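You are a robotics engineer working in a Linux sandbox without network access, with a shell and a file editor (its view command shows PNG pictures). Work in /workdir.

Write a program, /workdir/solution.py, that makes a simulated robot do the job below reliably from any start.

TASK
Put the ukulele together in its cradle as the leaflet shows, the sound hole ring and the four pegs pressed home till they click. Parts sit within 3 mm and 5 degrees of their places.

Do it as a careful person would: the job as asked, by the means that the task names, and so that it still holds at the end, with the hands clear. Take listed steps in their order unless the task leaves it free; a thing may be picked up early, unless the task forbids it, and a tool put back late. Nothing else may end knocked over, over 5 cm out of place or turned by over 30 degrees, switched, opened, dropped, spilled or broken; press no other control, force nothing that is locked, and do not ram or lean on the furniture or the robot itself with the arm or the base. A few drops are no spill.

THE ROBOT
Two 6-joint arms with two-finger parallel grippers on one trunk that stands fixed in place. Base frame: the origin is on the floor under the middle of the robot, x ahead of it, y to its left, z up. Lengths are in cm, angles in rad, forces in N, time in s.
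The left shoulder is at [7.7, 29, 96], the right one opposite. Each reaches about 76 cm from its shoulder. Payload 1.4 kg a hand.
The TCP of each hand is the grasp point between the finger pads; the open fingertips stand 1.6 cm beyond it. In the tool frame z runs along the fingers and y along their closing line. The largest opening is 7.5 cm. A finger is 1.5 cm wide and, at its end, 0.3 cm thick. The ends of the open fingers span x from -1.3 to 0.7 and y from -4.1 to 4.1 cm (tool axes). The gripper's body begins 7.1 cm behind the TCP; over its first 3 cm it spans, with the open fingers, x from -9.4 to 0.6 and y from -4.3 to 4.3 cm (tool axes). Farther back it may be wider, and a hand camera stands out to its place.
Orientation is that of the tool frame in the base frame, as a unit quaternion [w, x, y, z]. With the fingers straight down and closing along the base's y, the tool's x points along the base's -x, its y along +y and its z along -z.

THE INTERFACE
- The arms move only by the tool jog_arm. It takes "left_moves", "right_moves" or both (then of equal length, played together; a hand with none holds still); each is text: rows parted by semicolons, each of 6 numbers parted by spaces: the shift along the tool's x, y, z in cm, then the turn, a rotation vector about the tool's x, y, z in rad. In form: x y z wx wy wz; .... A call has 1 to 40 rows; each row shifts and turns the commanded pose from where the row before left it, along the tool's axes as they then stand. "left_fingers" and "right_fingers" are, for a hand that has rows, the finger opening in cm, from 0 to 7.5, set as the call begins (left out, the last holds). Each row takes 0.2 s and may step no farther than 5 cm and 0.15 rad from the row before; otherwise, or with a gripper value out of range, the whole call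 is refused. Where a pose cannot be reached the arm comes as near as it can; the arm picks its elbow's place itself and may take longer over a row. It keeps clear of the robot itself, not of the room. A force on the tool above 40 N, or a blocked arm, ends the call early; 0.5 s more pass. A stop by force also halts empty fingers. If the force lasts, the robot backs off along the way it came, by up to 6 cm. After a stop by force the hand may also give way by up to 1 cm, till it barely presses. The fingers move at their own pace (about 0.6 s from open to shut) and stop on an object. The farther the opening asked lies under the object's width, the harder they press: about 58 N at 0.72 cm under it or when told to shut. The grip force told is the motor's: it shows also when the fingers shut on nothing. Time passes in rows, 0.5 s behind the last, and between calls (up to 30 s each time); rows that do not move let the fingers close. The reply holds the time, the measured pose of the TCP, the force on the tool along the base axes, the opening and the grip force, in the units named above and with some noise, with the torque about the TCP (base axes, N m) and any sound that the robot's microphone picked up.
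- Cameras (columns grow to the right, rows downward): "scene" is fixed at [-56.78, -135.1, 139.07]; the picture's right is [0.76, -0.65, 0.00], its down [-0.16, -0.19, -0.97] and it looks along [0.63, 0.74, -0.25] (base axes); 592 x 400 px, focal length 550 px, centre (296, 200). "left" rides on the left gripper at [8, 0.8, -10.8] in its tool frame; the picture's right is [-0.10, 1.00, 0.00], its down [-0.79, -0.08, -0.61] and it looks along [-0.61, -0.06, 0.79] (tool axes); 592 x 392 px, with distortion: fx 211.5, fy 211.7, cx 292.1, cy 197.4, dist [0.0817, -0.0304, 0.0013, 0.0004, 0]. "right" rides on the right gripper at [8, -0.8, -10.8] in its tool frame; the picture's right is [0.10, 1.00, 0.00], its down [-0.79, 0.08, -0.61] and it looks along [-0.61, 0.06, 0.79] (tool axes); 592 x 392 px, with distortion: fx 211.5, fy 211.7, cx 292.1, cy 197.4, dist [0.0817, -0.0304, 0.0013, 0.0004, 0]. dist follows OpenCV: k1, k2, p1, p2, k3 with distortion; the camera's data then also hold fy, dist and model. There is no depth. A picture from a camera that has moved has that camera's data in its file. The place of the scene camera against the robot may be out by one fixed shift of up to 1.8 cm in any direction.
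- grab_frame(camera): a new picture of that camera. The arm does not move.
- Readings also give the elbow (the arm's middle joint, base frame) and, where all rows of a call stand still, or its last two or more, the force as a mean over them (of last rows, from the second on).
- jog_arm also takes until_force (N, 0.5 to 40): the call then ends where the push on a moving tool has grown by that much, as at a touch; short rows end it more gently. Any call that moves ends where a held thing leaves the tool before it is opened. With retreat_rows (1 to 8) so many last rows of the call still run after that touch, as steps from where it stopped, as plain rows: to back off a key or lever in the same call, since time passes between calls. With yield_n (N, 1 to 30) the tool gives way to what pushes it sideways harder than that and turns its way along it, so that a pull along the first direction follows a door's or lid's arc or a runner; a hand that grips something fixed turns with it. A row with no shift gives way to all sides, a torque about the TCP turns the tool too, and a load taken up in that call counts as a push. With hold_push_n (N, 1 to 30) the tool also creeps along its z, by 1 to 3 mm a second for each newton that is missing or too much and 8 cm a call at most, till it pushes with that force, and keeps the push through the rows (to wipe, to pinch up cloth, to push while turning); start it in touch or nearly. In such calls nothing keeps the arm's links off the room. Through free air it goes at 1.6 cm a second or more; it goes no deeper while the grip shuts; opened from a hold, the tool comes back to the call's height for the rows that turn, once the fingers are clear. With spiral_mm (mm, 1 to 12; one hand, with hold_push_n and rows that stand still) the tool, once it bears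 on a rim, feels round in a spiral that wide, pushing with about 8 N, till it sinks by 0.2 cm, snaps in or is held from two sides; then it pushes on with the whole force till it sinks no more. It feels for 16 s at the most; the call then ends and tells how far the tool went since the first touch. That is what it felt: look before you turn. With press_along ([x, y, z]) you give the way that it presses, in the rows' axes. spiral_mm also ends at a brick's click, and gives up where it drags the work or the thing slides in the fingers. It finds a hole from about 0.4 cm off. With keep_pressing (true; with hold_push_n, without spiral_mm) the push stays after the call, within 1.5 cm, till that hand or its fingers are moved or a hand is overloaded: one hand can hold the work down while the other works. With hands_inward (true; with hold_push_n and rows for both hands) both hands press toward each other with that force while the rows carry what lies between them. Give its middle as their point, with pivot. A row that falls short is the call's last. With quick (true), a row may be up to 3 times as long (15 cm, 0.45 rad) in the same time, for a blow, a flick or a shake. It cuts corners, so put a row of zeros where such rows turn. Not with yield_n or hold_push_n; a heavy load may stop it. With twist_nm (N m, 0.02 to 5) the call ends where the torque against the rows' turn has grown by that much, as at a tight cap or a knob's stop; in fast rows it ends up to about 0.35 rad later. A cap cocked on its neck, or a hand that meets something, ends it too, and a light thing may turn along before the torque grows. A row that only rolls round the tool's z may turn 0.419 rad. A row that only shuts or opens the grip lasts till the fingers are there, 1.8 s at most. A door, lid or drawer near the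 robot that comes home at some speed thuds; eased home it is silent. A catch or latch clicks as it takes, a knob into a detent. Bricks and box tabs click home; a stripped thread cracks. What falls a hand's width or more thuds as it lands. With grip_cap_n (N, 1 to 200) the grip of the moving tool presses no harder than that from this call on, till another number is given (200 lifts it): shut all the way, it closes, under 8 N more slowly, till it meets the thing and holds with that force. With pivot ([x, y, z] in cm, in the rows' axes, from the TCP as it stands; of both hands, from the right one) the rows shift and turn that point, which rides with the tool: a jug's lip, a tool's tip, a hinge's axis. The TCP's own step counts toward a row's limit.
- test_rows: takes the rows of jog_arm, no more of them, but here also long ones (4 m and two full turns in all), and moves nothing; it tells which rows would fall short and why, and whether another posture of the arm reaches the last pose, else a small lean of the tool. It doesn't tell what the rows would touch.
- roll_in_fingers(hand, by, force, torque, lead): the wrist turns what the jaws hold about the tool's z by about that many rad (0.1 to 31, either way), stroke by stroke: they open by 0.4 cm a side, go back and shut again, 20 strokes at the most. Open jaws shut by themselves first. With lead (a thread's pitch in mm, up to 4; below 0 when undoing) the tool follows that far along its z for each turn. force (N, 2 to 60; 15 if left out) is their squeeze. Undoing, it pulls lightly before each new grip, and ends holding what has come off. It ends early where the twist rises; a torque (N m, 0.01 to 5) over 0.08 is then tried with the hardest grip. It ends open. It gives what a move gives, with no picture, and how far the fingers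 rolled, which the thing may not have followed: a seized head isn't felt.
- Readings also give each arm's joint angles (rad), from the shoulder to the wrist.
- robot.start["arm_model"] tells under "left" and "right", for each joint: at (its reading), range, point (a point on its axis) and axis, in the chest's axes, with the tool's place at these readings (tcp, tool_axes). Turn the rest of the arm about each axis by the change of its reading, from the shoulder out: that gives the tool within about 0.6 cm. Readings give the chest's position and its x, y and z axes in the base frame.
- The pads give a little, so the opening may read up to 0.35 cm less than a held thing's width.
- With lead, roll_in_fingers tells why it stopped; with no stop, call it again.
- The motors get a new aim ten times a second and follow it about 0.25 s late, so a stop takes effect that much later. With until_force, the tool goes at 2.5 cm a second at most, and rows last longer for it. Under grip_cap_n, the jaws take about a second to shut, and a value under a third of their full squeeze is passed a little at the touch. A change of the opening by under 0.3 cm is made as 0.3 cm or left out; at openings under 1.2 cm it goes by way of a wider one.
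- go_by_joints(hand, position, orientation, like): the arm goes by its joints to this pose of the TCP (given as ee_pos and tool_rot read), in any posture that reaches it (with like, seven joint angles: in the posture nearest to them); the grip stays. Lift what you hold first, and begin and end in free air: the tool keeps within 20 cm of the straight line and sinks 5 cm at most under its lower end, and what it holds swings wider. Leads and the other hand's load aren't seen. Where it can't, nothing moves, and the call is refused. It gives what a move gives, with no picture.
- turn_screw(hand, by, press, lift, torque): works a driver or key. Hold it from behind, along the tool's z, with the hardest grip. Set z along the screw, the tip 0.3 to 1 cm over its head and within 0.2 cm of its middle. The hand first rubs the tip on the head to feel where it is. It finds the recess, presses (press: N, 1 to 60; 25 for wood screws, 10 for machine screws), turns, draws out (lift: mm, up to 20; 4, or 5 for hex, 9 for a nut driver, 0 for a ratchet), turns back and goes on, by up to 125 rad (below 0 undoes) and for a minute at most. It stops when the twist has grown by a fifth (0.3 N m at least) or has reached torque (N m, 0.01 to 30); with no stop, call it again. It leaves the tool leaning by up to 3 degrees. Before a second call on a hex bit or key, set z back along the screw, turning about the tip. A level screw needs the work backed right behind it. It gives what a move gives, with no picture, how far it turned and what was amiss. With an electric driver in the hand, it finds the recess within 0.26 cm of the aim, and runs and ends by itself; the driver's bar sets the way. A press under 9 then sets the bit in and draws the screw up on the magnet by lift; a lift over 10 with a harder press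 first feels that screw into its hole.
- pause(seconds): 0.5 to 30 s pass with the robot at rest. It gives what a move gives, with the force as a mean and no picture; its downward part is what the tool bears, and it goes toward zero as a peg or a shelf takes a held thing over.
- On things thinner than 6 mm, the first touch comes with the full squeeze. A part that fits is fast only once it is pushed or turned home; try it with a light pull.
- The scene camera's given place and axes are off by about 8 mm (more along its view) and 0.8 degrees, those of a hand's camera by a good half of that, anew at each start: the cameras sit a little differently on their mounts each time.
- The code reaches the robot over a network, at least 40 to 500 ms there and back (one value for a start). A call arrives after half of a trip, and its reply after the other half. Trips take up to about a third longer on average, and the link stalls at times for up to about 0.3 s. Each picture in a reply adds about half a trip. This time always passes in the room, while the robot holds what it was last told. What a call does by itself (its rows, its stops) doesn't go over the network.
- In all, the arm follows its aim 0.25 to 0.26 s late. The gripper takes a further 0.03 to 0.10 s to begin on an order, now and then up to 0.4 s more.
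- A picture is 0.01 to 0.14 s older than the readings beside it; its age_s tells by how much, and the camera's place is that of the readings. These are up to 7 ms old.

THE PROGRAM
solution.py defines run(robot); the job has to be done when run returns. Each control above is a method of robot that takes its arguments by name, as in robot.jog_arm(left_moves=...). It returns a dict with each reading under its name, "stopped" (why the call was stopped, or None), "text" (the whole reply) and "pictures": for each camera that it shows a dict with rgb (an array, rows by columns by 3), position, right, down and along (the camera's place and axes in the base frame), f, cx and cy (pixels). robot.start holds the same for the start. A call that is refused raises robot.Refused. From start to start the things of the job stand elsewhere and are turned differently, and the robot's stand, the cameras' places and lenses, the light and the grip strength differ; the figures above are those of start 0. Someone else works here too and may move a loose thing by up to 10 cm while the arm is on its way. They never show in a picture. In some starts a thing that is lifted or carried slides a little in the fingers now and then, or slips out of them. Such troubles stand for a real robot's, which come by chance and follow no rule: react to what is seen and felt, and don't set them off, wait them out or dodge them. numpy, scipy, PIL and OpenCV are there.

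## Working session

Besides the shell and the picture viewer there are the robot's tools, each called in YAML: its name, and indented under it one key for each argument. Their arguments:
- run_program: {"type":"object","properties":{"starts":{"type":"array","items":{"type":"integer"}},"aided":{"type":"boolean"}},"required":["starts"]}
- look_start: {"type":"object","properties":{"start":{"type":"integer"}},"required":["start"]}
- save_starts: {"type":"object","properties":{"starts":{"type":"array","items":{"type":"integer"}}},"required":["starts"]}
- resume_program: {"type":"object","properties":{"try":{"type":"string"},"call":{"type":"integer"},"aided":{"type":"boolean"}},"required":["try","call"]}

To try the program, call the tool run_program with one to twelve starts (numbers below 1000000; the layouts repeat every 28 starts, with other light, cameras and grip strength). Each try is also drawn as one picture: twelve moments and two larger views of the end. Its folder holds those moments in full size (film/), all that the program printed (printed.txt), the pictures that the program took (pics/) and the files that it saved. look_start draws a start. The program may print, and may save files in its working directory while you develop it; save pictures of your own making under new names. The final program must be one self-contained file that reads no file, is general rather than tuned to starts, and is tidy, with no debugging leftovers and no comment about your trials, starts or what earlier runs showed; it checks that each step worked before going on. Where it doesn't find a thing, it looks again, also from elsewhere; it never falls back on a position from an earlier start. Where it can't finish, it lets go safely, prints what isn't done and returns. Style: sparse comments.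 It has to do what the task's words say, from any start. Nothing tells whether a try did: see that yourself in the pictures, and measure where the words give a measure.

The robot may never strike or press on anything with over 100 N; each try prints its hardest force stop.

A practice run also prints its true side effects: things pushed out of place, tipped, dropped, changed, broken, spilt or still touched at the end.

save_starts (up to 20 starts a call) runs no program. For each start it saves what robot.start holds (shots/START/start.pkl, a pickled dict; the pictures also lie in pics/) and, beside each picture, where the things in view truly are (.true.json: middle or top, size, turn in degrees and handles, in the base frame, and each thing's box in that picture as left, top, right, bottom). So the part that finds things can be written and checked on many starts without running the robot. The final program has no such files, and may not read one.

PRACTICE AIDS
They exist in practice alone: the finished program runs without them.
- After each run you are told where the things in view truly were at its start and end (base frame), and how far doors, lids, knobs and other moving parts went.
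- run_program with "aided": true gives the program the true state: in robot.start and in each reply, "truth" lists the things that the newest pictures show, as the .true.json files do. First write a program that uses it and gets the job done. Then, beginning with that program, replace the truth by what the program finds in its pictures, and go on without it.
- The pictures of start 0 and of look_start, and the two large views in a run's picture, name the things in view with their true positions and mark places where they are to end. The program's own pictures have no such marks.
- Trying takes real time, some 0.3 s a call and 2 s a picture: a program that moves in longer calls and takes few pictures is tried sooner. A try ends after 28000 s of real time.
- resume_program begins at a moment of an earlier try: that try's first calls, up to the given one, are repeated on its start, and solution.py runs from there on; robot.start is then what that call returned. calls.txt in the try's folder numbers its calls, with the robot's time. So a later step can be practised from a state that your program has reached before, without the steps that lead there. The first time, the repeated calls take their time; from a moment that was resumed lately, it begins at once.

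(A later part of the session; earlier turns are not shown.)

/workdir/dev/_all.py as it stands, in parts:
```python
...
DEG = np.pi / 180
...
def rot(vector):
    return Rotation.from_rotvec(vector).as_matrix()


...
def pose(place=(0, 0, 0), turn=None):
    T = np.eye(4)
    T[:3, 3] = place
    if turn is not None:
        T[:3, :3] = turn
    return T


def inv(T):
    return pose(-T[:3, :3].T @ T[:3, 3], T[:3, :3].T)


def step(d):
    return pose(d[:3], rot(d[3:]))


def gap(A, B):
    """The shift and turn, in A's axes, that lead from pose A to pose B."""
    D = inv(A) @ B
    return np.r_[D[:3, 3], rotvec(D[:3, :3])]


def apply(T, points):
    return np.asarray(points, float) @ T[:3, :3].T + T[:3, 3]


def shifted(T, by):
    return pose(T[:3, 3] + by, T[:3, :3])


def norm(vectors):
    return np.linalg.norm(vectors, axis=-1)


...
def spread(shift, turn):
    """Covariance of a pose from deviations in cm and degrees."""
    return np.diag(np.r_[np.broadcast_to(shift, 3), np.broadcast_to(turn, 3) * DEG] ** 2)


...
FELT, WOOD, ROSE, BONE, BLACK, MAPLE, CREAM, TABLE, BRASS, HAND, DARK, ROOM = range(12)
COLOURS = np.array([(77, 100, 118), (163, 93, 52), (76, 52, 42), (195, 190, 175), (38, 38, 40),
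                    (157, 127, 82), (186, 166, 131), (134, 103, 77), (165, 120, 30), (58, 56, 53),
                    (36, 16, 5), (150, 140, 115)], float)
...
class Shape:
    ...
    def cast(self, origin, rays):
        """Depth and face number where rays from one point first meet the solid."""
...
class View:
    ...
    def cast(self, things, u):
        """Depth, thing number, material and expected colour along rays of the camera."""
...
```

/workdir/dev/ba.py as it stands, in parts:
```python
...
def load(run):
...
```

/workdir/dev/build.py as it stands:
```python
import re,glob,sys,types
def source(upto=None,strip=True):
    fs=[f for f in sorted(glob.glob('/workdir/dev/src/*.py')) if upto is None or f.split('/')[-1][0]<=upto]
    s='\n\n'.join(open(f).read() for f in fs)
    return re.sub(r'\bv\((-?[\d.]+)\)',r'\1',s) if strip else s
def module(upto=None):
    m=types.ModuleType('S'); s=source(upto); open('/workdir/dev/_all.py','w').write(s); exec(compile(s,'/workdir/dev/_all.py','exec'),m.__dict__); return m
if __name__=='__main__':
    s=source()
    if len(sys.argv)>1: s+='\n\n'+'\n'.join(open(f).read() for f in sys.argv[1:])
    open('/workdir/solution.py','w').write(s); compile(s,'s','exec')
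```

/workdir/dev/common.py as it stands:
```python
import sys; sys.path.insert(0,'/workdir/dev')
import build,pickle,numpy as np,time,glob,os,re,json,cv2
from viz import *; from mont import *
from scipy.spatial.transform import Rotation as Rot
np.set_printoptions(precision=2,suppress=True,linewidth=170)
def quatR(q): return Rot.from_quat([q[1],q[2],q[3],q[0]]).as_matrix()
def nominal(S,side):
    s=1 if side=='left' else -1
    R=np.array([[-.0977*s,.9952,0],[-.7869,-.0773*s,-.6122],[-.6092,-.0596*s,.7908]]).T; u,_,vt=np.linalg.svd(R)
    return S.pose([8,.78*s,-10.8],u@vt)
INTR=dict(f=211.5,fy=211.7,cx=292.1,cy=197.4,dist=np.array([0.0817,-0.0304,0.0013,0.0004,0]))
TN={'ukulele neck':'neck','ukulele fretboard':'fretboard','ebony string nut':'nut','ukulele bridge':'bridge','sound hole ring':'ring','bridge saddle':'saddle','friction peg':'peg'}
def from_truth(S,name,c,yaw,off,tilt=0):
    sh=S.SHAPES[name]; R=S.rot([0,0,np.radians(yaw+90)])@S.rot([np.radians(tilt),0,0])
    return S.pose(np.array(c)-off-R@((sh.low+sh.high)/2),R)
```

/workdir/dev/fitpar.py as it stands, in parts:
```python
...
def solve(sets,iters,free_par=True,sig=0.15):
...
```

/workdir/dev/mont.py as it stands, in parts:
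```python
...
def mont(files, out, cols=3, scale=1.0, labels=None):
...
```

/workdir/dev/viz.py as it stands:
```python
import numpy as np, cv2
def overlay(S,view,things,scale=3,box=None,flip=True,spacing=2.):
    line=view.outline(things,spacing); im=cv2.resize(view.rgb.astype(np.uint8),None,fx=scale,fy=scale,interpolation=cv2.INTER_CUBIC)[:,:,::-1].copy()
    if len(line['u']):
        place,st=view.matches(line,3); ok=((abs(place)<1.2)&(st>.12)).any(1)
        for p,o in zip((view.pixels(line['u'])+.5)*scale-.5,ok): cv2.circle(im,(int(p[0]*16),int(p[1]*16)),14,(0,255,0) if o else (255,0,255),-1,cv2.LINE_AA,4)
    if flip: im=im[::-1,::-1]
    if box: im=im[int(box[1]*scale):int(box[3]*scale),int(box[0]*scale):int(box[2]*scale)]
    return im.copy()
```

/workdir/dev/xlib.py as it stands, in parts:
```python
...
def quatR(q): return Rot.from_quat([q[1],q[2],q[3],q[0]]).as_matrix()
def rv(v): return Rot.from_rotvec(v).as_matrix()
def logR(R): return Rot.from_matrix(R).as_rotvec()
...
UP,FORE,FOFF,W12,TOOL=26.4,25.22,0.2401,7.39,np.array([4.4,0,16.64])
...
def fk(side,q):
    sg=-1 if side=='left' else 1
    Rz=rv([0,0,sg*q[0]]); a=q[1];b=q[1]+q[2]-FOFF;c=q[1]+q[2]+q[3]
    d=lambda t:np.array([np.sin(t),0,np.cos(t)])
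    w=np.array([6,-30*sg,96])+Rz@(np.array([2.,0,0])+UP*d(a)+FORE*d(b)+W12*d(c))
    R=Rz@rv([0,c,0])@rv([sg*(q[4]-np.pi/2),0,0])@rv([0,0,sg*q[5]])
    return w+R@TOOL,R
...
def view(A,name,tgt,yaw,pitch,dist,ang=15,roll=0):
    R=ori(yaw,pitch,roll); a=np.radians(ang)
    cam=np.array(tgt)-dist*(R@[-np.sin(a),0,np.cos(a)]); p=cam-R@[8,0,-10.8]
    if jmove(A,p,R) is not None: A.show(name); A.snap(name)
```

run_program:
  starts: [27]

```text
start 27: the program ran to its end; ended at 44 s after 29 calls; force stops 0; side effects: none; picture: runs/013_start27/film.png
truly, at the start (base frame, cm): ukulele neck middle [41.5, -19.2, 77.2], turned -90.0 degrees; ukulele fretboard middle [40.0, 25.0, 76.0], turned -90.0 degrees; ebony string nut middle [54.5, 33.5, 76.2], turned -90.0 degrees; ukulele bridge middle [52.0, -8.2, 75.4], turned 159.0 degrees; sound hole ring middle [47.7, 40.2, 75.1], turned 129.0 degrees; friction peg middle [51.3, -35.0, 76.5], turned 0.0 degrees; friction peg middle [55.5, -35.0, 76.5], turned 0.0 degrees; friction peg middle [59.7, -35.0, 76.5], turned 0.0 degrees; friction peg middle [63.9, -35.0, 76.5], turned 0.0 degrees; ukulele work board middle [51.5, -1.0, 76.9], turned -90.0 degrees; ukulele body middle [58.0, 13.0, 78.0], turned -90.0 degrees; yellow patch plug middle [60.5, -49.4, 74.7], turned -90.0 degrees; yellow patch plug middle [60.5, -45.2, 74.7], turned -90.0 degrees; green patch plug middle [60.5, -53.6, 74.7], turned -90.0 degrees; green patch plug middle [60.5, -57.8, 74.7], turned -90.0 degrees
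truly, at the end (base frame, cm): ukulele neck middle [41.5, -19.2, 77.2], turned -90.0 degrees; ukulele fretboard middle [40.0, 25.0, 76.0], turned -90.0 degrees; ebony string nut middle [54.5, 33.5, 76.2], turned -90.0 degrees; ukulele bridge middle [52.0, -8.2, 75.4], turned 159.0 degrees; sound hole ring middle [47.7, 40.1, 75.1], turned 129.0 degrees; friction peg middle [51.3, -35.0, 76.5], turned 0.0 degrees; friction peg middle [55.5, -35.0, 76.5], turned 0.0 degrees; friction peg middle [59.7, -35.0, 76.5], turned 0.0 degrees; friction peg middle [63.9, -35.0, 76.5], turned 0.0 degrees; ukulele work board middle [51.5, -1.0, 76.9], turned -90.0 degrees; ukulele body middle [58.0, 13.0, 78.0], turned -90.0 degrees; ukulele kit leaflet middle [83.4, 3.2, 87.3], turned -87.0 degrees; yellow patch plug middle [60.5, -49.4, 74.7], turned -90.0 degrees; yellow patch plug middle [60.5, -45.2, 74.7], turned -90.0 degrees; green patch plug middle [60.5, -53.6, 74.7], turned -90.0 degrees; green patch plug middle [60.5, -57.8, 74.7], turned -90.0 degrees
23   2   1] [44.23, 2.86, 76.52] [-0.6, 0.4, 4.8] [0.01, 0.02, 0.01] None
z74.5 [  1  41   7 -35   2   1] [44.23, 2.87, 76.49] [-1.1, 0.8, 6.9] [0.05, 0.07, -0.02] None
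z74 [  0  51   9 -46   0   1] [44.25, 2.86, 76.46] [-0.6, 1.0, 8.9] [0.03, 0.03, -0.04] None
[0.5, 0, 0] [ -1  51   9 -60   1  -3] [44.35, 2.99, 76.5] [-3.7, 3.1, 8.2] [0.04, 0.04, 0.02] None
[-0.5, 0, 0] [  6  40  32 -52   3   9] [44.19, 2.83, 76.48] [-0.3, 0.3, 9.6] [0.02, 0.08, -0.02] None
[0, 0.5, 0] [ -3  43  23 -49   1  -3] [44.33, 3.05, 76.46] [-0.6, -0.6, 9.6] [0.06, 0.04, 0.03] None
[0, -0.5, 0] [  7  55   0 -45   0  12] [44.18, 2.78, 76.46] [-3.5, 3.7, 7.1] [-0.01, 0.04, -0.03] None
[0, 0, 0] [  0  44  23 -60  -1   3] [44.23, 2.87, 76.49] [-0.6, 0.6, 7.8] [0.04, 0.05, 0.01] None
[0.03, 0, 0] [  2  49  10 -46   9   9] [44.21, 2.83, 76.49] [-2.3, 1.7, 8.3] [-0.02, 0.01, -0.02] None
[-0.03, 0, 0] [ -4  48  17 -56 -15   3] [44.27, 2.96, 76.46] [-0.2, 0.1, 9.0] [0.05, 0.04, 0.03] None
[0, 0.03, 0] [  1  51   7 -42  -4   4] [44.29, 2.92, 76.45] [-3.6, 3.2, 8.4] [0.03, 0.01, 0.0] None
[0, -0.03, 0] [  2  44  24 -62  10   9] [44.2, 2.86, 76.43] [0.2, 0.3, 9.8] [0.01, 0.09, 0.01] None
[0, 0, 0.05] [  0  53   6 -41  -1  17] [44.28, 2.94, 76.49] [-3.6, 2.8, 7.5] [0.04, 0.01, -0.05] None
[0, 0, 0] [  0  49  15 -49  -3   0] [44.27, 2.89, 76.49] [-0.9, 0.6, 8.9] [0.03, 0.04, 0.06] None
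free [  1 -19  -3  -5  -1   1] [43.57, 3.38, 78.11] [0.8, -1.0, -1.0] [-0.01, -0.01, 0.01] None
time_s: 29.8
until [  3 -54  -1  57  -1   1] [44.44, 2.93, 76.56] [0.1, -0.5, 0.0] [-0.01, -0.02, 0.02] stopped in row 13 (left hand): the force on the tool changed by as much as was asked; the commanded pose now lies on the row's line, as far along as the tool got
up3 [  3 -63 -31  72  -1   1] [43.92, 3.27, 78.45] [0.3, -0.3, -0.8] [0.01, -0.03, 0.0] None
dn2.5 [  3 -32  -3  58  -1   1] [44.75, 2.74, 77.99] [-0.5, 0.2, 1.2] [-0.02, 0.0, 0.0] None
time_s: 37.8
hold [  8 -92  44  41  13  15] [44.76, 2.82, 76.41] [-6.4, 3.0, 15.3] [0.06, 0.03, 0.03] None
still [ 10 -93  44  41  13  15] [44.76, 2.82, 76.41] [-5.7, 4.5, 15.0] [0.02, 0.0, 0.03] None
up4 [  10 -139  -29  138   13   15] [44.39, 3.12, 76.59] [-2.6, 0.3, 2.3] [-0.02, 0.05, -0.01] None
gbj [  3 -11   0   6   4   7] [44.05, 3.12, 81.5] [2.8, -0.7, -0.2] [-0.03, 0.0, -0.02] None
41.2
up1 [  1 -19 -11   4   6   7] [43.62, 3.27, 81.94] [0.4, 0.2, -1.8] [0.0, 0.0, 0.01] None
42.3
dn1 [ 1 -8  9 -3  6  7] [44.09, 2.99, 81.87] [1.8, -0.9, -0.4] [0.01, 0.04, -0.04] None
```

```bash
cd /workdir; head -9 runs/013_start27/printed.txt; python - <<'E'
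import sys; sys.path.insert(0,'dev')
from xlib import *
L=pickle.load(open('runs/013_start27/log.pkl','rb'))
for t,c,q,F,M,Fm in L[:20]:
    p,R=fk('left',q); J=np.array([np.r_[(fk('left',q+1e-5*e)[0]-p)/100,logR(fk('left',q+1e-5*e)[1]@R.T)]/1e-5 for e in np.eye(6)])
    print('%14s'%t,np.round((c-q)*1000).astype(int),'tauF',-J[:,:3]@np.array(Fm or F),'tauM',-J[:,3:]@M)
print(J)
E
```

```text
up [ 3 10 -7  0  2  5] [44.07, 3.16, 85.31] [1.0, 0.6, -0.7] [0.03, 0.0, -0.07] None
z79 [ 1 16  0 -2  2  3] [44.26, 2.9, 79.75] [0.1, 0.1, 0.7] [-0.04, 0.03, -0.03] None
z77 [ 1 21 -3 -1  2  3] [44.22, 2.89, 77.84] [0.0, 0.1, 1.0] [-0.01, 0.02, -0.04] None
z76 [ 1 17 -1 -2  2  1] [44.22, 2.9, 76.71] [0.7, 0.3, 0.6] [0.03, 0.01, 0.02] None
z75.5 [  1  22   2 -10   2   1] [44.23, 2.86, 76.54] [-1.6, 1.2, 2.9] [-0.01, -0.05, -0.02] None
z75 [  0  31   6 -23   2   1] [44.23, 2.86, 76.52] [-0.6, 0.4, 4.8] [0.01, 0.02, 0.01] None
z74.5 [  1  41   7 -35   2   1] [44.23, 2.87, 76.49] [-1.1, 0.8, 6.9] [0.05, 0.07, -0.02] None
z74 [  0  51   9 -46   0   1] [44.25, 2.86, 76.46] [-0.6, 1.0, 8.9] [0.03, 0.03, -0.04] None
[0.5, 0, 0] [ -1  51   9 -60   1  -3] [44.35, 2.99, 76.5] [-3.7, 3.1, 8.2] [0.04, 0.04, 0.02] None
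            up [ 3 10 -7  0  2  5] tauF [ 0.02 -0.03 -0.26 -0.27 -0.01  0.03] tauM [-0.07 -0.02 -0.02 -0.02 -0.01  0.07]
           z79 [ 1 16  0 -2  2  3] tauF [ 0.03  0.35  0.24  0.05 -0.   -0.  ] tauM [-0.03 -0.   -0.   -0.    0.05  0.02]
           z77 [ 1 21 -3 -1  2  3] tauF [ 0.07  0.33  0.09 -0.08 -0.02  0.01] tauM [-0.04 -0.01 -0.01 -0.01  0.03  0.04]
           z76 [ 1 17 -1 -2  2  1] tauF [ 0.1   0.21  0.04 -0.07 -0.03  0.02] tauM [ 0.02 -0.03 -0.03 -0.03 -0.02 -0.01]
         z75.5 [  1  22   2 -10   2   1] tauF [-0.02  1.2   0.33 -0.28  0.03  0.03] tauM [-0.02  0.05  0.05  0.05 -0.02  0.02]
           z75 [  0  31   6 -23   2   1] tauF [ 0.14  2.45  1.15 -0.11 -0.    0.02] tauM [ 0.01 -0.02 -0.02 -0.02  0.   -0.01]
         z74.5 [  1  41   7 -35   2   1] tauF [ 0.24  2.99  1.3  -0.24 -0.03  0.04] tauM [-0.02 -0.09 -0.09 -0.09  0.    0.03]
           z74 [  0  51   9 -46   0   1] tauF [ 0.27  3.77  1.57 -0.36 -0.03  0.06] tauM [-0.04 -0.04 -0.04 -0.04 -0.    0.04]
   [0.5, 0, 0] [ -1  51   9 -60   1  -3] tauF [-0.16  2.62 -0.01 -1.37  0.12  0.13] tauM [ 0.02 -0.06 -0.06 -0.06 -0.01 -0.01]
  [-0.5, 0, 0] [  6  40  32 -52   3   9] tauF [ 0.33  4.36  2.45  0.21 -0.04  0.  ] tauM [-0.02 -0.08 -0.08 -0.08  0.03  0.02]
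   [0, 0.5, 0] [ -3  43  23 -49   1  -3] tauF [-0.17  3.72  1.62 -0.28  0.13  0.01] tauM [ 0.03 -0.07 -0.07 -0.07 -0.03 -0.02]
  [0, -0.5, 0] [  7  55   0 -45   0  12] tauF [ 0.35  2.72  0.11 -1.29 -0.07  0.16] tauM [-0.03 -0.03 -0.03 -0.03  0.04  0.03]
     [0, 0, 0] [  0  44  23 -60  -1   3] tauF [ 0.06  3.95  1.87 -0.17  0.05  0.02] tauM [ 0.01 -0.06 -0.06 -0.06 -0.01 -0.  ]
  [0.03, 0, 0] [  2  49  10 -46   9   9] tauF [ 0.24  2.72  0.22 -1.2  -0.05  0.15] tauM [-0.02  0.    0.    0.    0.02  0.02]
 [-0.03, 0, 0] [ -4  48  17 -56 -15   3] tauF [ 0.12  4.47  2.21 -0.07  0.05  0.01] tauM [ 0.03 -0.06 -0.06 -0.06 -0.02 -0.02]
  [0, 0.03, 0] [  1  51   7 -42  -4   4] tauF [ 0.05  2.53  0.07 -1.27  0.05  0.13] tauM [-0.   -0.03 -0.03 -0.03 -0.02  0.  ]
 [0, -0.03, 0] [  2  44  24 -62  10   9] tauF [0.18 4.56 2.48 0.15 0.   0.  ] tauM [ 0.01 -0.08 -0.08 -0.08  0.04 -0.01]
  [0, 0, 0.05] [  0  53   6 -41  -1  17] tauF [ 0.24  2.61  0.27 -1.06 -0.03  0.13] tauM [-0.05 -0.03 -0.03 -0.03 -0.02  0.06]
     [0, 0, 0] [  0  49  15 -49  -3   0] tauF [-0.02  3.5   1.09 -0.7   0.07  0.07] tauM [ 0.06 -0.05 -0.05 -0.05 -0.01 -0.05]
          free [  1 -19  -3  -5  -1   1] tauF [ 0.04 -0.39 -0.01  0.2  -0.02 -0.02] tauM [ 0.01  0.01  0.01  0.01  0.   -0.01]
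[[-0.27 -0.38  0.    0.   -0.   -1.  ]
 [-0.15  0.1  -0.44  0.56  0.83  0.  ]
 [-0.28  0.19 -0.23  0.56  0.83  0.  ]
 [-0.2   0.14  0.01  0.56  0.83 -0.  ]
 [ 0.1   0.14 -0.01  0.82 -0.56  0.12]
 [ 0.   -0.04 -0.   -0.15 -0.02  0.99]]
```

```bash
cd /workdir
python - <<'E'
import sys; sys.path.insert(0,'dev')
from xlib import *
import glob
from scipy.optimize import least_squares
D=[]
for f in glob.glob('runs/0*/*.pkl')+glob.glob('shots/*/start.pkl'):
    d=pickle.load(open(f,'rb'))
    rs=[d['last']] if isinstance(d,dict) and 'last' in d else [d] if isinstance(d,dict) and 'left_ee_pos' in d else [x[1] for x in d[::8]] if '012' in f else []
    for r in rs:
        for s in('left','right'): D.append((s,np.delete(r[s+'_joint angles'],2),np.array(r[s+'_ee_pos']),quatR(r[s+'_tool_rot'])))
D=list({(d[0],tuple(np.round(d[1],2))):d for d in D}.values()); print(len(D))
def f(x,side,q):
    sg=-1 if side=='left' else 1; UP,FORE,FOFF,W12,tx,tz,bx,by,bz,r0,ty,lat=x
    Rz=rv([0,0,sg*q[0]]); a=q[1];b=q[1]+q[2]-FOFF;c=q[1]+q[2]+q[3]; d=lambda t:np.array([np.sin(t),0,np.cos(t)])
    w=np.array([bx,-by*sg,bz])+Rz@(np.array([r0,lat*sg,0])+UP*d(a)+FORE*d(b)+W12*d(c))
    R=Rz@rv([0,c,0])@rv([sg*(q[4]-np.pi/2),0,0])@rv([0,0,sg*q[5]]); return w+R@[tx,ty*sg,tz],R
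x0=np.array([26.4,25.22,.2401,7.39,4.4,16.64,6,30,96,2,0,0])
res=lambda x:np.array([f(x,s,q)[0]-p for s,q,p,R in D])
np.set_printoptions(precision=3)
print(res(x0).mean(0),res(x0).std(0)); x=least_squares(lambda x:np.r_[res(x).ravel(),(x-x0)*.3],x0).x; print(x,res(x).std(0))
print(np.array([logR(f(x,s,q)[1].T@R) for s,q,p,R in D]).mean(0))
E
```

```text
180
[-0.003  0.008  0.001] [0.027 0.027 0.027]
[26.389 25.217  0.241  7.374  4.397 16.623  5.999 29.984 95.967  2.01   0.002 -0.015] [0.026 0.027 0.026]
[-0.  0.  0.]
```

```bash
cd /workdir; cat > dev/src/d_arm.py <<'E'
# ---------------------------------------------------------------- arms

LINKS, ELBOW_SET, TOOL = np.array([26.39, 25.22, 7.38]), .2407, np.array([4.4, 0, 16.63])
LIMITS = np.array([(-2.583, 3.019), (-1.535, 2.059), (ELBOW_SET, 3.054), (-1.535, 1.535), (.035, 3.106), (-2.059, 2.059)])
STIFFNESS = np.array([8000, 8000, 8000, 1000, 1000, 1000])  # N cm per rad
FRICTION = np.array([4, 11, 4, 4, 5, 5]) / 1000  # rad by which a joint trails its command
PLAY = np.array([1.2, 1.5, 2, 4.5, 4.5, 3]) / 1000
SIDES = dict(left=1, right=-1)


class Trouble(Exception):
    """A step went wrong; the job looks anew and tries again."""


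def shoulder(side):
    return np.array([6, 30 * side, 95.98])


def forward(side, q):
    swivel, pitch = rot(-side * q[0] * Z), np.cumsum(q[1:4]) - (0, ELBOW_SET, 0)
    wrist = shoulder(side) + swivel @ (2 + LINKS @ np.sin(pitch), 0, LINKS @ np.cos(pitch))
    R = swivel @ rot(pitch[2] * Y) @ rot(-side * (q[4] - np.pi / 2) * X) @ rot(-side * q[5] * Z)
    return pose(wrist + R @ TOOL, R)


def backward(side, T):
    """Joint angles for one or many tool poses; the elbow is straight where a pose is too far."""
    R = T[..., :3, :3]
    x, y, z = np.moveaxis(T[..., :3, 3] - R @ TOOL - shoulder(side), -1, 0)
    swivel = np.arctan2(y, x)
    c, s = np.cos(swivel)[..., None], np.sin(swivel)[..., None]
    out, across = c * R[..., 0, :] + s * R[..., 1, :], c * R[..., 1, :] - s * R[..., 0, :]
    pitch = (np.arctan2(out[..., 2], R[..., 2, 2]) + np.pi / 2) % (2 * np.pi) - np.pi / 2
    r, z = np.hypot(x, y) - 2 - LINKS[2] * np.sin(pitch), z - LINKS[2] * np.cos(pitch)
    a, b = LINKS[:2]
    bend = np.arccos(np.clip((r * r + z * z - a * a - b * b) / (2 * a * b), -1, 1))
    lift = np.arctan2(r, z) - np.arctan2(b * np.sin(bend), a + b * np.cos(bend))
    return np.stack([-side * swivel, lift, bend + ELBOW_SET, pitch - lift - bend - ELBOW_SET,
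                     np.pi / 2 + side * np.arcsin(np.clip(across[..., 2], -1, 1)),
                     -side * np.arctan2(across[..., 0], across[..., 1])], -1)


def leeway(q):
    """How far, in rad, the nearest joint is from its limit; the elbow has to stay a little bent."""
    return np.minimum(q - LIMITS[:, 0] - (0, 0, .2, 0, 0, 0), LIMITS[:, 1] - q).min(-1)


def jacobian(function, x):
    T = function(x)
    return np.array([gap(T, function(x + 1e-5 * e)) for e in np.eye(len(x))]).T / 1e-5


def leaning(heading, lean):
    """The tool's turn with the camera behind the fingers, which lean forward from straight down."""
    return rot(heading * Z) @ rot(-lean * Y) @ np.diag([-1., 1, -1])


def eased(count):
    return (1 - np.cos(np.arange(1, count + 1) * np.pi / count)) / 2


class Arm:
    """One arm. Its true pose is the read one plus errors that are learnt from every picture:
    the base's place, joint offsets, the joints' momentary play and the tool's seat."""

    def __init__(self, robot, name):
        self.robot, self.name, self.side = robot, name, SIDES[name]
        self.errors = np.r_[-59, -13, -74.9, np.zeros(18)]
        self.cov = np.diag(np.r_[10, 10, .6, .02, .02, .02, .07, .05, .05, PLAY, [.1] * 3, [.008] * 3] ** 2)
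        self.read(robot.start)
        self.command, self.asked, self.held = self.q.copy(), self.opening, None
        picture = robot.start['pictures'][name]
        axes = Rotation.from_matrix(np.array([picture['right'], picture['down'], picture['along']]).T)
        self.mount = inv(forward(self.side, self.q)) @ pose(picture['position'], axes.as_matrix())

    def read(self, reply):
        self.reply, self.opening = reply, reply[self.name + '_opening']
        self.q = np.delete(reply[self.name + '_joint angles'], 2)
        self.finer = np.array(reply[self.name + '_ee_pos']) - forward(self.side, self.q)[:3, 3]

    def pose_at(self, q, errors=None):
        e = self.errors if errors is None else errors
        return shifted(forward(self.side, q + e[3:9] + e[9:15]) @ step(e[15:]), e[:3] + self.finer)

    @property
    def T(self):
        return self.pose_at(self.q)

    def joints(self, T):
        T = T @ inv(step(self.errors[15:]))
        T[..., :3, 3] -= self.errors[:3] + self.finer
        q = backward(self.side, T)
        return np.where(q[..., 2:3] > ELBOW_SET, q - self.errors[3:9] - self.errors[9:15], q)

    def doubt(self):
        H = jacobian(lambda e: self.pose_at(self.q, e), self.errors)
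        return H, H @ self.cov @ H.T

    def learn(self, T, cov):
        H, before = self.doubt()
        gain = self.cov @ H.T @ np.linalg.inv(before + cov + spread(.02, .05))
        wanted = self.T @ step(H @ gain @ gap(self.T, T))
        for _ in range(3):
            self.errors = self.errors + self.cov @ H.T @ np.linalg.solve(before, gap(self.T, wanted))
        self.cov = self.cov - gain @ H @ self.cov

    def send(self, commands, opening=None, rest=1):
        """Plays commanded joint angles, a row each."""
        poses = [forward(self.side, c) for c in [self.command, *commands]]
        rows = [gap(A, B) for A, B in zip(poses, poses[1:])] + [np.zeros(6)] * rest
        fingers = {} if opening is None else {self.name + '_fingers': float(np.clip(opening, 0, 7.5))}
        self.asked = self.asked if opening is None else opening
        for k in range(0, len(rows), 40):
            before, text = self.q, ';'.join(' '.join('%.5f' % n for n in row) for row in rows[k:k + 40])
            self.read(self.robot.jog_arm(**{self.name + '_moves': text}, **fingers))
            keep = np.r_[np.ones(9), np.full(6, np.exp(-norm(self.q - before) / .4)), np.ones(6)]
            self.errors = self.errors * keep
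            self.cov = self.cov * np.outer(keep, keep) + np.diag(np.r_[np.zeros(9), PLAY ** 2, np.zeros(6)] * (1 - keep ** 2))
            if self.reply['stopped'] or 'as far as the arm can' in self.reply['text']:
                self.command = self.q.copy()
                raise Trouble('the %s arm was stopped: %s' % (self.name, self.reply['stopped'] or 'out of reach'))
        if len(commands):
            self.command = commands[-1]

    def drive(self, path, opening=None, rest=1):
        """Follows joint angles through free air, leading each joint by its friction."""
        start, lead, commands = self.q, self.command - self.q, []
        for before, q in zip([start, *path], path):
            lead = np.clip(lead + 3 * (q - before), -FRICTION, FRICTION)
            commands.append(q + lead)
        self.send(self.divided(commands), opening, rest)
        lag = self.command - self.q
        moved = (abs(self.q - start) > .002) & (abs(lead) > .9 * FRICTION)
        self.command = self.command - .5 * (lag - np.where(moved, lead, np.clip(lag, -FRICTION, FRICTION)))

    def divided(self, commands):
        rows = []
        for a, b in zip([self.command, *commands], commands):
            d = gap(forward(self.side, a), forward(self.side, b))
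            rows += list(np.linspace(a, b, 2 + int(max(norm(d[:3]) / 4, norm(d[3:]) / .13)))[1:])
        return rows

    def swing(self, q, opening=None):
        d = gap(self.T, self.pose_at(q))
        count = 2 + int(max(norm(d[:3]) / 2.5, norm(d[3:]) / .085, abs(q - self.q).max() / .085))
        self.drive(self.q + eased(count)[:, None] * (q - self.q), opening, rest=2)

    def line(self, T, pace=1., opening=None):
        start = self.T
        d = gap(start, T)
        count = 1 + int(max(norm(d[:3]) / pace, norm(d[3:]) / (.05 * pace)))
        path = self.joints(np.array([start @ step(share * d) for share in eased(count)]))
        if leeway(path[-1]) < -.1:
            raise Trouble('a pose is out of reach of the %s arm' % self.name)
        self.drive(path, opening)

    def miss(self, T, points, way):
        """How far points of the tool are from where pose T wants them; less counts along the way."""
        off = apply(self.T, points) - apply(T, points)
        return max(norm(off - .7 * np.outer(off @ way, way)).max(), 5 * norm(gap(T, self.T)[3:]))

    def settle(self, T, points, way, tolerance, tries=8):
        for k in range(tries):
            if self.miss(T, points, way) < tolerance * (1 + k / tries):
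                return
            self.line(T)

    def grip(self, opening):
        self.send([], opening, rest=2)
E
cat > dev/src/e_scene.py <<'E'
# ---------------------------------------------------------------- the scene

def tones(rgb):
    r, g, b = np.moveaxis(np.maximum(rgb, 0) + 6, -1, 0)
    return np.stack([np.log(r + g + b), (r - b) / (r + b), (r - g) / (r + g)], -1)


def unlikeness(view):
    """For each material, how little each pixel looks like it."""
    rgb = cv2.GaussianBlur(view.rgb, (0, 0), .6)
    blue = rgb[(tones(rgb)[..., 1] < -.08) & (rgb.sum(2) > 120)]
    gain = COLOURS[FELT] / np.median(blue, 0) if len(blue) > 3000 else 1
    seen, known = tones(rgb * gain).astype(np.float32), tones(.9 * COLOURS).astype(np.float32)
    width = np.float32([.3, .06, .035]) + np.float32([0, .25, .25]) * abs(known)
    width[FELT, 0], width[WOOD, 0], width[BONE, 0] = .5, .45, .2
    return np.array([np.minimum((((seen - k) / w) ** 2).sum(2), 9) for k, w in zip(known, width)])


def rays_of(view, stride):
    height, width = view.rgb.shape[:2]
    pixels = np.stack(np.meshgrid(np.arange(0, width, stride), np.arange(0, height, stride)), -1).astype(float)
    camera = np.array([[view.f[0], 0, view.centre[0]], [0, view.f[1], view.centre[1]], [0, 0, 1]])
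    return cv2.undistortPoints(pixels.reshape(-1, 1, 2), camera, np.array(view.dist, float)).reshape(pixels.shape)


def sampled(view, image, points):
    """The image's values where points in the camera's axes show; zero outside."""
    u = points[..., :2] / np.maximum(points[..., 2:], .1)
    return cv2.remap(image.astype(np.float32), view.pixels(u).astype(np.float32), None, cv2.INTER_LINEAR)


def align_by_colour(view, things):
    """Brings a view that is far off near enough for the edges to take over."""
    cost, u = unlikeness(view), rays_of(view, 12).reshape(-1, 2)
    free = np.isinf(view.cast([t for t in things if t.riding], rays_of(view, 4).reshape(-1, 2))[0])
    free = cv2.resize(free.reshape(-1, (view.rgb.shape[1] + 3) // 4).astype(np.float32), view.rgb.shape[1::-1])
    evidence = {m: np.clip(cost[[n for n in (FELT, WOOD, TABLE) if n != m]].min(0) - cost[m], -3, 1.5) * free for m in (FELT, WOOD)}
    evidence[TABLE] = np.minimum(-evidence[FELT], .3)
    random, cov = np.random.default_rng(0), view.cov
    for blur in (10, 8, 6, 5, 4, 3, 2, 2):
        depth, _, material, _ = view.cast([t for t in things if not t.riding], u)
        guesses = random.multivariate_normal(np.zeros(6), cov, 800)
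        turns, score = rot(guesses[:, 3:]), np.zeros(len(guesses))
        for m, image in evidence.items():
            chosen = (material == m) & (depth < 90)
            if chosen.any():
                points = apply(view.mount, np.c_[u, np.ones(len(u))][chosen] * depth[chosen, None])
                points = apply(inv(view.mount), (points - guesses[:, None, :3]) @ turns)
                score += sampled(view, cv2.GaussianBlur(image, (0, 0), blur), points).sum(1)
        best = guesses[np.argsort(-score)[:40]]
        view.T, cov = view.T @ step(best.mean(0)), np.cov(best.T) + .12 * cov


def agreement(result, things):
    count = sum(result[t][1] for t in things)
    return sum(result[t][0] * result[t][1] for t in things) / max(count, 1e-6), count
E
cat > dev/run_survey.py <<'E'
import pickle
def run(robot):
    out=[]
    for name in SIDES:
        arm=Arm(robot,name); s=arm.side
        out.append((name,arm.q,arm.finer,arm.mount,robot.start['pictures'][name]))
        for p,h,l in (((30,29*s+2,98),0,-8),((40,27*s+5,96),0,16)):
            arm.swing(backward(s,pose(p,leaning(h*DEG,l*DEG))),7.5)
            out.append((name,arm.q,arm.finer,arm.mount,robot.grab_frame(camera=name)['pictures'][name]))
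    pickle.dump(out,open('survey.pkl','wb'))
E
python dev/build.py dev/run_survey.py
```

```text
(no output)
```

run_program:
  starts: [13,22,16]

```text
start 13: the program ran to its end; ended at 12 s after 8 calls; force stops 0; side effects: none; picture: runs/014_start13/film.png
truly, at the start (base frame, cm): ukulele neck middle [40.6, -7.2, 76.2], turned -27.0 degrees; ukulele fretboard middle [30.0, 35.0, 76.0], turned -90.0 degrees; ebony string nut middle [44.5, 43.5, 76.2], turned -90.0 degrees; ukulele bridge middle [26.7, 18.5, 75.4], turned 11.0 degrees; bridge saddle middle [49.8, 41.2, 75.4], turned 61.0 degrees; sound hole ring middle [37.7, 41.2, 75.4], turned 74.0 degrees; friction peg middle [41.3, -25.0, 76.5], turned 0.0 degrees; friction peg middle [45.5, -25.0, 76.5], turned 0.0 degrees; friction peg middle [49.7, -25.0, 76.5], turned 0.0 degrees; friction peg middle [53.9, -25.0, 76.5], turned 0.0 degrees; ukulele body middle [48.0, 23.0, 78.0], turned -90.0 degrees; ukulele work board middle [41.5, 9.0, 76.9], turned -90.0 degrees; green patch plug middle [50.5, -43.6, 74.7], turned -90.0 degrees; yellow patch plug middle [50.5, -39.4, 74.7], turned -90.0 degrees; green patch plug middle [50.5, -47.8, 74.7], turned -90.0 degrees; yellow patch plug middle [50.5, -35.2, 74.7], turned -90.0 degrees
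truly, at the end (base frame, cm): ukulele neck middle [40.6, -7.2, 76.2], turned -27.0 degrees; ukulele fretboard middle [30.0, 35.0, 76.0], turned -90.0 degrees; ebony string nut middle [44.5, 43.5, 76.2], turned -90.0 degrees; bridge saddle middle [49.8, 41.2, 75.4], turned 61.0 degrees; sound hole ring middle [37.7, 41.2, 75.4], turned 74.0 degrees; friction peg middle [41.3, -25.0, 76.5], turned 0.0 degrees; friction peg middle [45.5, -25.0, 76.5], turned 0.0 degrees; friction peg middle [49.7, -25.0, 76.5], turned 0.0 degrees; friction peg middle [53.9, -25.0, 76.5], turned 0.0 degrees; ukulele body middle [48.0, 23.0, 78.0], turned -90.0 degrees; yellow patch plug middle [50.5, -35.2, 74.7], turned -90.0 degrees; yellow patch plug middle [50.5, -39.4, 74.7], turned -90.0 degrees; ukulele work board middle [41.5, 9.0, 76.9], turned -90.0 degrees; blue patch plug middle [50.5, 53.2, 74.7], turned -90.0 degrees; green patch plug middle [50.5, -43.6, 74.7], turned -90.0 degrees; yellow pedal lead middle [61.4, -37.3, 74.3]

start 22: the program ran to its end; ended at 12 s after 8 calls; force stops 0; side effects: none; picture: runs/014_start22/film.png
truly, at the start (base frame, cm): ukulele neck middle [45.0, -17.0, 75.7], turned -84.0 degrees; ukulele fretboard middle [50.0, 25.0, 76.0], turned -90.0 degrees; ebony string nut middle [64.5, 33.5, 76.2], turned -90.0 degrees; ukulele bridge middle [56.3, 12.6, 75.4], turned -166.0 degrees; bridge saddle middle [76.8, 34.3, 75.4], turned 21.0 degrees; sound hole ring middle [59.4, 40.0, 75.1], turned 52.0 degrees; friction peg middle [61.3, -35.0, 76.5], turned 0.0 degrees; friction peg middle [65.5, -35.0, 76.5], turned 0.0 degrees; friction peg middle [69.7, -35.0, 76.5], turned 0.0 degrees; friction peg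 middle [73.9, -35.0, 76.5], turned 0.0 degrees
truly, at the end (base frame, cm): ukulele neck middle [45.0, -17.0, 75.7], turned -84.0 degrees; ukulele fretboard middle [50.0, 25.0, 76.0], turned -90.0 degrees; ebony string nut middle [64.5, 33.5, 76.2], turned -90.0 degrees; ukulele bridge middle [56.3, 12.6, 75.4], turned -166.0 degrees; bridge saddle middle [76.8, 34.3, 75.4], turned 21.0 degrees; sound hole ring middle [59.4, 40.0, 75.1], turned 52.0 degrees; friction peg middle [61.3, -35.0, 76.5], turned 0.0 degrees; friction peg middle [65.5, -35.0, 76.5], turned 0.0 degrees; friction peg middle [69.7, -35.0, 76.5], turned 0.0 degrees; friction peg middle [73.9, -35.0, 76.5], turned 0.0 degrees; ukulele work board middle [61.5, -1.0, 76.9], turned -90.0 degrees; ukulele body middle [68.0, 13.0, 78.0], turned -90.0 degrees; blue patch plug middle [70.5, 43.2, 74.7], turned -90.0 degrees; blue patch plug middle [70.5, 47.4, 74.7], turned -90.0 degrees; red patch plug middle [70.5, 51.6, 74.7], turned -90.0 degrees; yellow patch plug middle [70.5, -45.2, 74.7], turned -90.0 degrees

start 16: the program ran to its end; ended at 13 s after 8 calls; force stops 0; side effects: none; picture: runs/014_start16/film.png
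truly, at the start (base frame, cm): ukulele neck middle [52.9, -19.8, 76.2], turned -152.0 degrees; ukulele fretboard middle [40.0, 15.0, 76.0], turned -90.0 degrees; ebony string nut middle [54.5, 23.5, 76.2], turned -90.0 degrees; ukulele bridge middle [45.5, 14.2, 75.4], turned 16.0 degrees; bridge saddle middle [67.4, 26.5, 75.4], turned 93.0 degrees; sound hole ring middle [55.8, 28.7, 75.4], turned 178.0 degrees; friction peg middle [51.3, -45.0, 76.5], turned 0.0 degrees; friction peg middle [55.5, -45.0, 76.5], turned 0.0 degrees; friction peg middle [59.7, -45.0, 76.5], turned 0.0 degrees; friction peg middle [63.9, -45.0, 76.5], turned 0.0 degrees; red patch plug middle [60.5, 41.6, 74.7], turned -90.0 degrees; red patch plug middle [60.5, 45.8, 74.7], turned -90.0 degrees; blue patch plug middle [60.5, 37.4, 74.7], turned -90.0 degrees; blue patch plug middle [60.5, 33.2, 74.7], turned -90.0 degrees
truly, at the end (base frame, cm): ukulele neck middle [52.9, -19.8, 76.2], turned -152.0 degrees; ukulele fretboard middle [40.0, 15.0, 76.0], turned -90.0 degrees; ebony string nut middle [54.5, 23.5, 76.2], turned -90.0 degrees; ukulele bridge middle [45.5, 14.2, 75.4], turned 16.0 degrees; bridge saddle middle [67.4, 26.5, 75.4], turned 93.0 degrees; sound hole ring middle [55.8, 28.7, 75.4], turned 178.0 degrees; friction peg middle [51.3, -45.0, 76.5], turned 0.0 degrees; friction peg middle [55.5, -45.0, 76.5], turned 0.0 degrees; friction peg middle [59.7, -45.0, 76.5], turned 0.0 degrees; friction peg middle [63.9, -45.0, 76.5], turned 0.0 degrees; ukulele work board middle [51.5, -11.0, 76.9], turned -90.0 degrees; blue patch plug middle [60.5, 33.2, 74.7], turned -90.0 degrees; blue patch plug middle [60.5, 37.4, 74.7], turned -90.0 degrees; red patch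 plug middle [60.5, 41.6, 74.7], turned -90.0 degrees; red patch plug middle [60.5, 45.8, 74.7], turned -90.0 degrees; ukulele body middle [58.0, 3.0, 78.0], turned -90.0 degrees
```

```bash
cd /workdir; python - <<'E'
import sys; sys.path.insert(0,'dev')
from common import *
ims=[]
for s in(13,22,16):
    o=pickle.load(open(f'runs/014_start{s}/survey.pkl','rb'))
    ims+=[o[i][4]['rgb'][::-1,::-1,::-1] for i in(1,2,4,5)]
mont(ims,'dev/m.png',4,.8)
print(o[0][3],o[3][3], o[0][4].keys())
E
```

```text
[[ -0.1   -0.79  -0.61   7.92]
 [  1.    -0.08  -0.06   0.66]
 [  0.    -0.61   0.79 -10.86]
 [  0.     0.     0.     1.  ]] [[  0.1   -0.79  -0.61   7.91]
 [  1.     0.08   0.06  -0.73]
 [ -0.    -0.61   0.79 -10.75]
 [  0.     0.     0.     1.  ]] dict_keys(['position', 'right', 'down', 'along', 'f', 'cx', 'cy', 'fy', 'dist', 'model', 'age_s', 'rgb'])
```

View /workdir/dev/m.png

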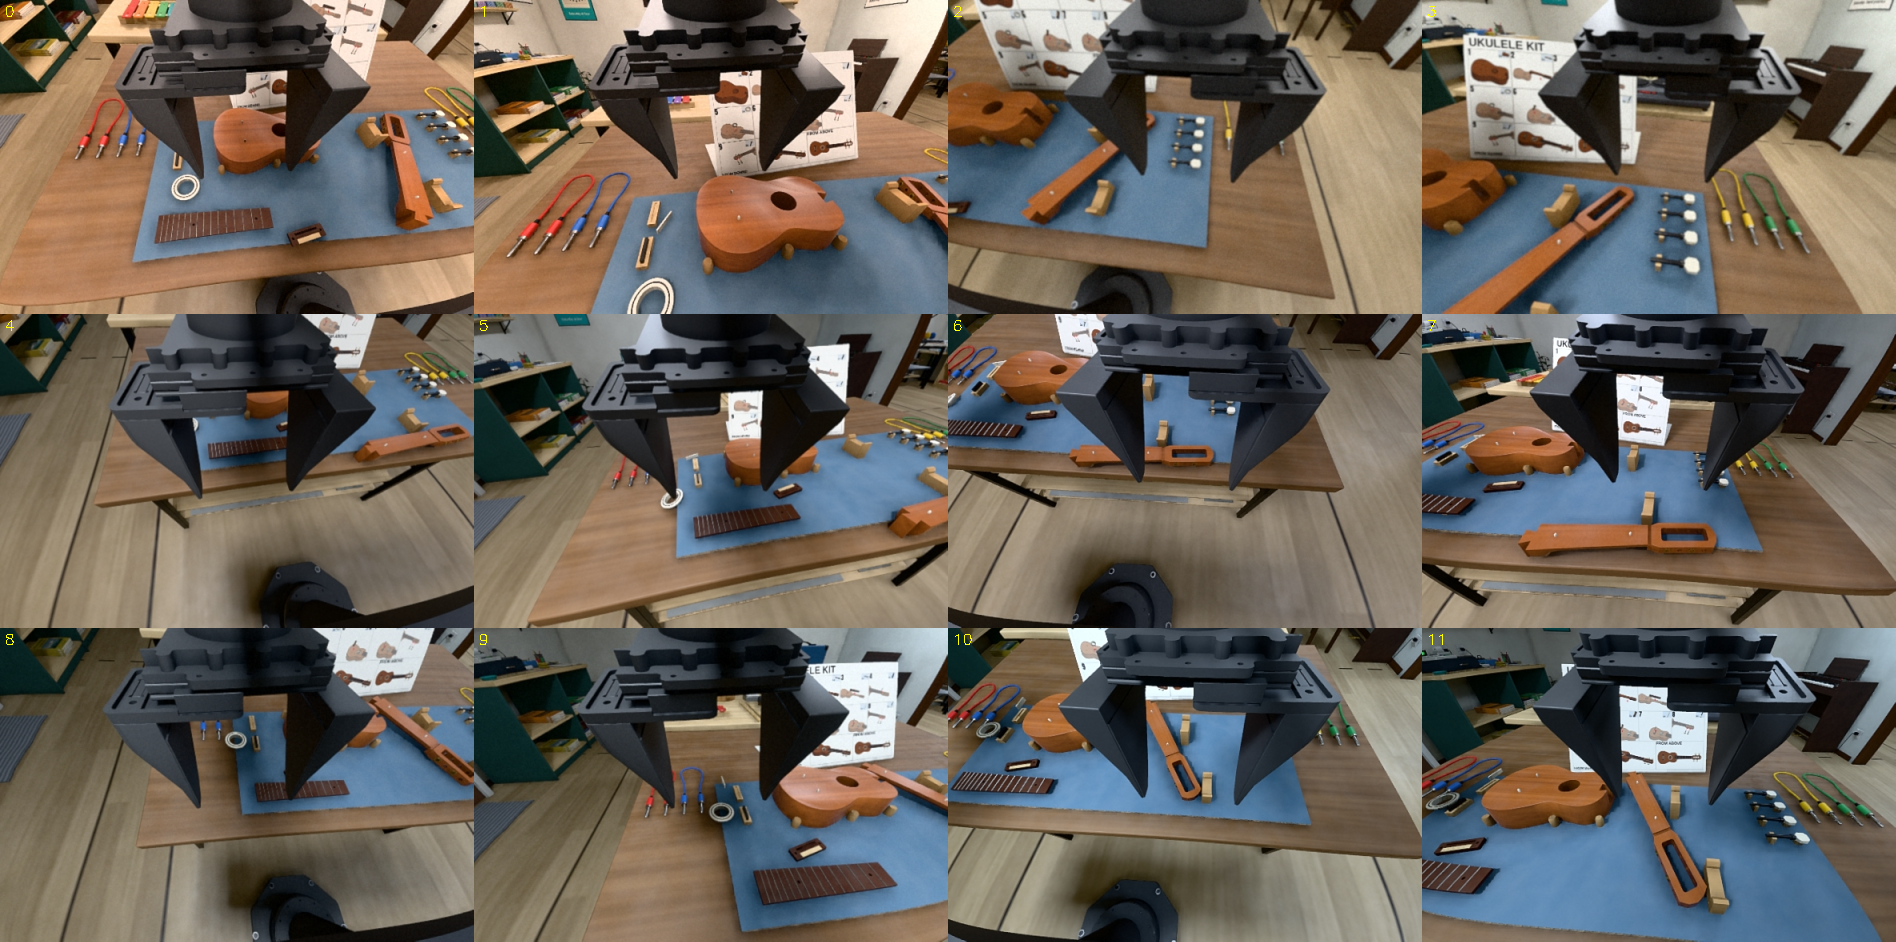

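```bash
cd /workdir; cat > dev/layouts.py <<'E'
import glob,json,numpy as np
def layouts():
    L={}
    for f in glob.glob('/workdir/shots/*/pics/*.true.json'):
        s=int(f.split('/')[3])%28
        for t in json.load(open(f))['things']: L.setdefault(s,{}).setdefault(t['name'],t)
    for s,T in L.items(): T['off']=np.array(T['ukulele fretboard']['centre'])-(-18,12,1.1) if 'ukulele fretboard' in T else np.array(T['ukulele work board']['centre'])-(-6.5,-14,2)
    return L
if __name__=='__main__':
    for s,T in sorted(layouts().items()):
        o=T['off']; print('%2d (%3d,%3d)'%(s,round(o[0]-58),round(o[1]-13)),*['%s %s'%(n.split()[-1][:2],'(%5.1f,%5.1f,%4.1f) %4d %2d|'%(*(T[n]['centre']-o),T[n]['yaw'],T[n]['tilt']) if n in T else ' '*26+'|') for n in('ukulele neck','ukulele bridge','sound hole ring','bridge saddle')], T.get('ukulele kit leaflet',{}).get('yaw',''))
E
python dev/layouts.py
```

```text
 0 (  5,  0) ne (-22.9,-34.1, 0.8)  -84  3| br (-18.4, -2.8, 0.5)  -71  0| ri (-10.5, 18.2, 0.5)  -17  0| sa                           | 
 1 (  0,  0) ne (-16.5,-32.2, 2.3)  -90  0| br (-20.9,-11.7, 0.5)  152  0| ri ( -2.0, 26.3, 0.5)  -36 25| sa (  4.0, 16.3, 0.5)   18  0| 
 2 (  0,  0) ne (-16.5,-32.2, 2.3)  -90  0| br ( -7.4,-21.7, 0.5)  -41  0| ri ( -9.9, 26.8, 0.3) -110 20| sa                           | 
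 3 (  0, -5) ne (-16.5,-32.2, 2.3)  -90  0| br (-10.0,-32.5, 0.5) -168  0| ri ( -3.4, 27.3, 0.2) -153 16| sa                           | 
 4 (  0,  5) ne (-16.5,-32.2, 2.3)  -90  0| br (-17.6, -9.7, 0.5)  -95  0| ri ( -0.2, 25.5, 0.5)  -87  0| sa ( 12.4, 23.8,-0.4)  -60  0| 
 5 (  0, 10) ne (-16.5,-32.2, 2.3)  -90  0| br (-15.8, -9.4, 0.5) -176  0| ri (  0.0, 25.6, 0.5)   84  0| sa (  9.0, 17.4, 0.5)   57  0| 
 6 (  0, -5) ne (-16.5,-32.2, 2.3)  -90  0| br ( -6.2,-27.5, 0.5)  150  0| ri (-14.7, -3.4, 0.5)   98  0| sa                           | 
 7 (  5,  5) ne (-16.5,-32.2, 2.3)  -90  0| br ( -3.5,-18.4, 0.5)   11  0| ri ( -3.6, 25.9, 0.5) -155  0| sa                           | 
 8 (  0,  5) ne (-16.5,-32.2, 2.3)  -90  0| br (-23.2, -1.3, 0.3)  -93 13| ri ( -6.5, 26.7, 0.3)   55 21| sa                           | 
 9 (  0, 10) ne (-16.5,-32.2, 2.3)  -90  0| br (-22.9, -8.1, 0.4)  125 14| ri (-11.0, 20.5, 0.5)  -90  0| sa (  0.6, 24.5, 0.5)  146  0| 
10 (  5,  0) ne (-16.5,-32.2, 2.3)  -90  0| br (-19.1, -7.7, 0.5)   67  0| ri (-10.2, 23.9, 0.5)    7  0| sa (  4.0, 20.5, 1.3)  -90  0| 
11 (  5,  5) ne (-21.1,-16.1, 0.8)   76  3| br ( -6.1,-29.9, 0.5)  -45  0| ri (-11.0, 20.5, 0.5)  -90  0| sa ( -1.1, 17.8, 0.5)   61  0| 
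12 (  0,-10) ne (-16.5,-32.2, 2.3)  -90  0| br ( -5.4,-20.1, 0.5)  -99  0| ri (-11.0, 20.5, 0.5)  -90  0| sa (  5.0, 23.3, 0.5)  -54  0| 
13 (-10, 10) ne ( -7.4,-30.2, 1.3)  -27  5| br (-21.3, -4.5, 0.5)   11  0| ri (-10.3, 18.2, 0.5)   74  0| sa (  1.8, 18.2, 0.5)   61  0| -83.0
14 ( 10,  5) ne (-16.5,-32.2, 2.3)  -90  0| br (-24.0, -5.5,-0.4)  177  0| ri (-11.0, 20.5, 0.5)  -90  0| sa (  5.1, 24.5, 0.5)   59  0| 
15 (  0,  0) ne (-20.1,-50.9, 0.9) -109  7| br ( -3.9,-30.2, 0.5) -108  0| ri ( -8.1, 25.8, 0.5)  173  0| sa (  7.7, 23.2, 0.5)  -65  0| 
16 (  0,-10) ne ( -5.1,-22.8, 1.3) -152  5| br (-12.5, 11.2, 0.5)   16  0| ri ( -2.2, 25.7, 0.5)  178  0| sa (  9.4, 23.5, 0.5)   93  0| 
17 (  0, 10) ne (-21.2,-26.6, 1.3)   87  5| br (-12.6,-15.8, 0.5) -101  0| ri (-11.0, 20.5, 0.5)  -90  0| sa                           | 
18 (  5, -5) ne (-16.5,-32.2, 2.3)  -90  0| br (-23.4,  4.2, 0.1) -178 27| ri (-11.0, 26.5, 0.4) -165 23| sa                           | 
19 ( -5,  5) ne ( -5.4,-22.9, 1.3) -168  5| br (-14.1, -9.1, 0.5)  175  0| ri ( -4.9, 25.8, 0.5)  162  0| sa ( 13.6,  7.7,-0.4)  -15  0| 
20 (  0,  0) ne (-16.5,-32.2, 2.3)  -90  0| br ( -5.9,-23.6, 0.5)  -17  0| ri (-11.0, 25.8, 0.5)   18  0| sa                           | 
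21 (  0,  5) ne (-16.5,-32.2, 2.3)  -90  0| br ( -9.3,-18.6, 0.5)   37  0| ri ( -2.6, 26.5, 0.4)  -60 22| sa (  2.5, 18.3, 0.5)  -70  0| 
22 ( 10,  0) ne (-23.0,-30.0, 0.8)  -84  3| br (-11.7, -0.4, 0.5) -166  0| ri ( -8.6, 27.0, 0.2)   52 18| sa (  8.8, 21.3, 0.5)   21  0| 
23 (  0,-10) ne (-16.7,-42.2, 1.4)  -90  7| br (-14.8, -1.8, 0.5)  -89  0| ri (-11.0, 20.5, 0.5)  -90  0| sa                           | 
24 (  0,  0) ne (-16.5,-32.2, 2.3)  -90  0| br ( -6.0,-26.0, 0.5)   39  0| ri (-11.0, 20.5, 0.5)  -90  0| sa ( -1.3, 22.4, 0.5)  -85  0| 
25 (  0,  0) ne (-16.5,-32.2, 2.3)  -90  0| br (-22.0,-12.5, 0.5) -166  0| ri (  0.8, 26.2, 0.5)  -22 27| sa (  7.0, 23.3, 0.5) -136  0| 
26 (  0,  0) ne (-16.5,-32.2, 2.3)  -90  0| br ( -9.0,-25.6, 0.5)  165  0| ri (  0.2, 26.3, 0.5)  -48 25| sa ( 11.1, 14.2,-0.4)    1  0| 
27 (  0,  0) ne (-16.5,-32.2, 2.3)  -90  0| br ( -6.0,-21.2, 0.5)  159  0| ri (-10.3, 27.2, 0.2)  129 17| sa                           | 
```

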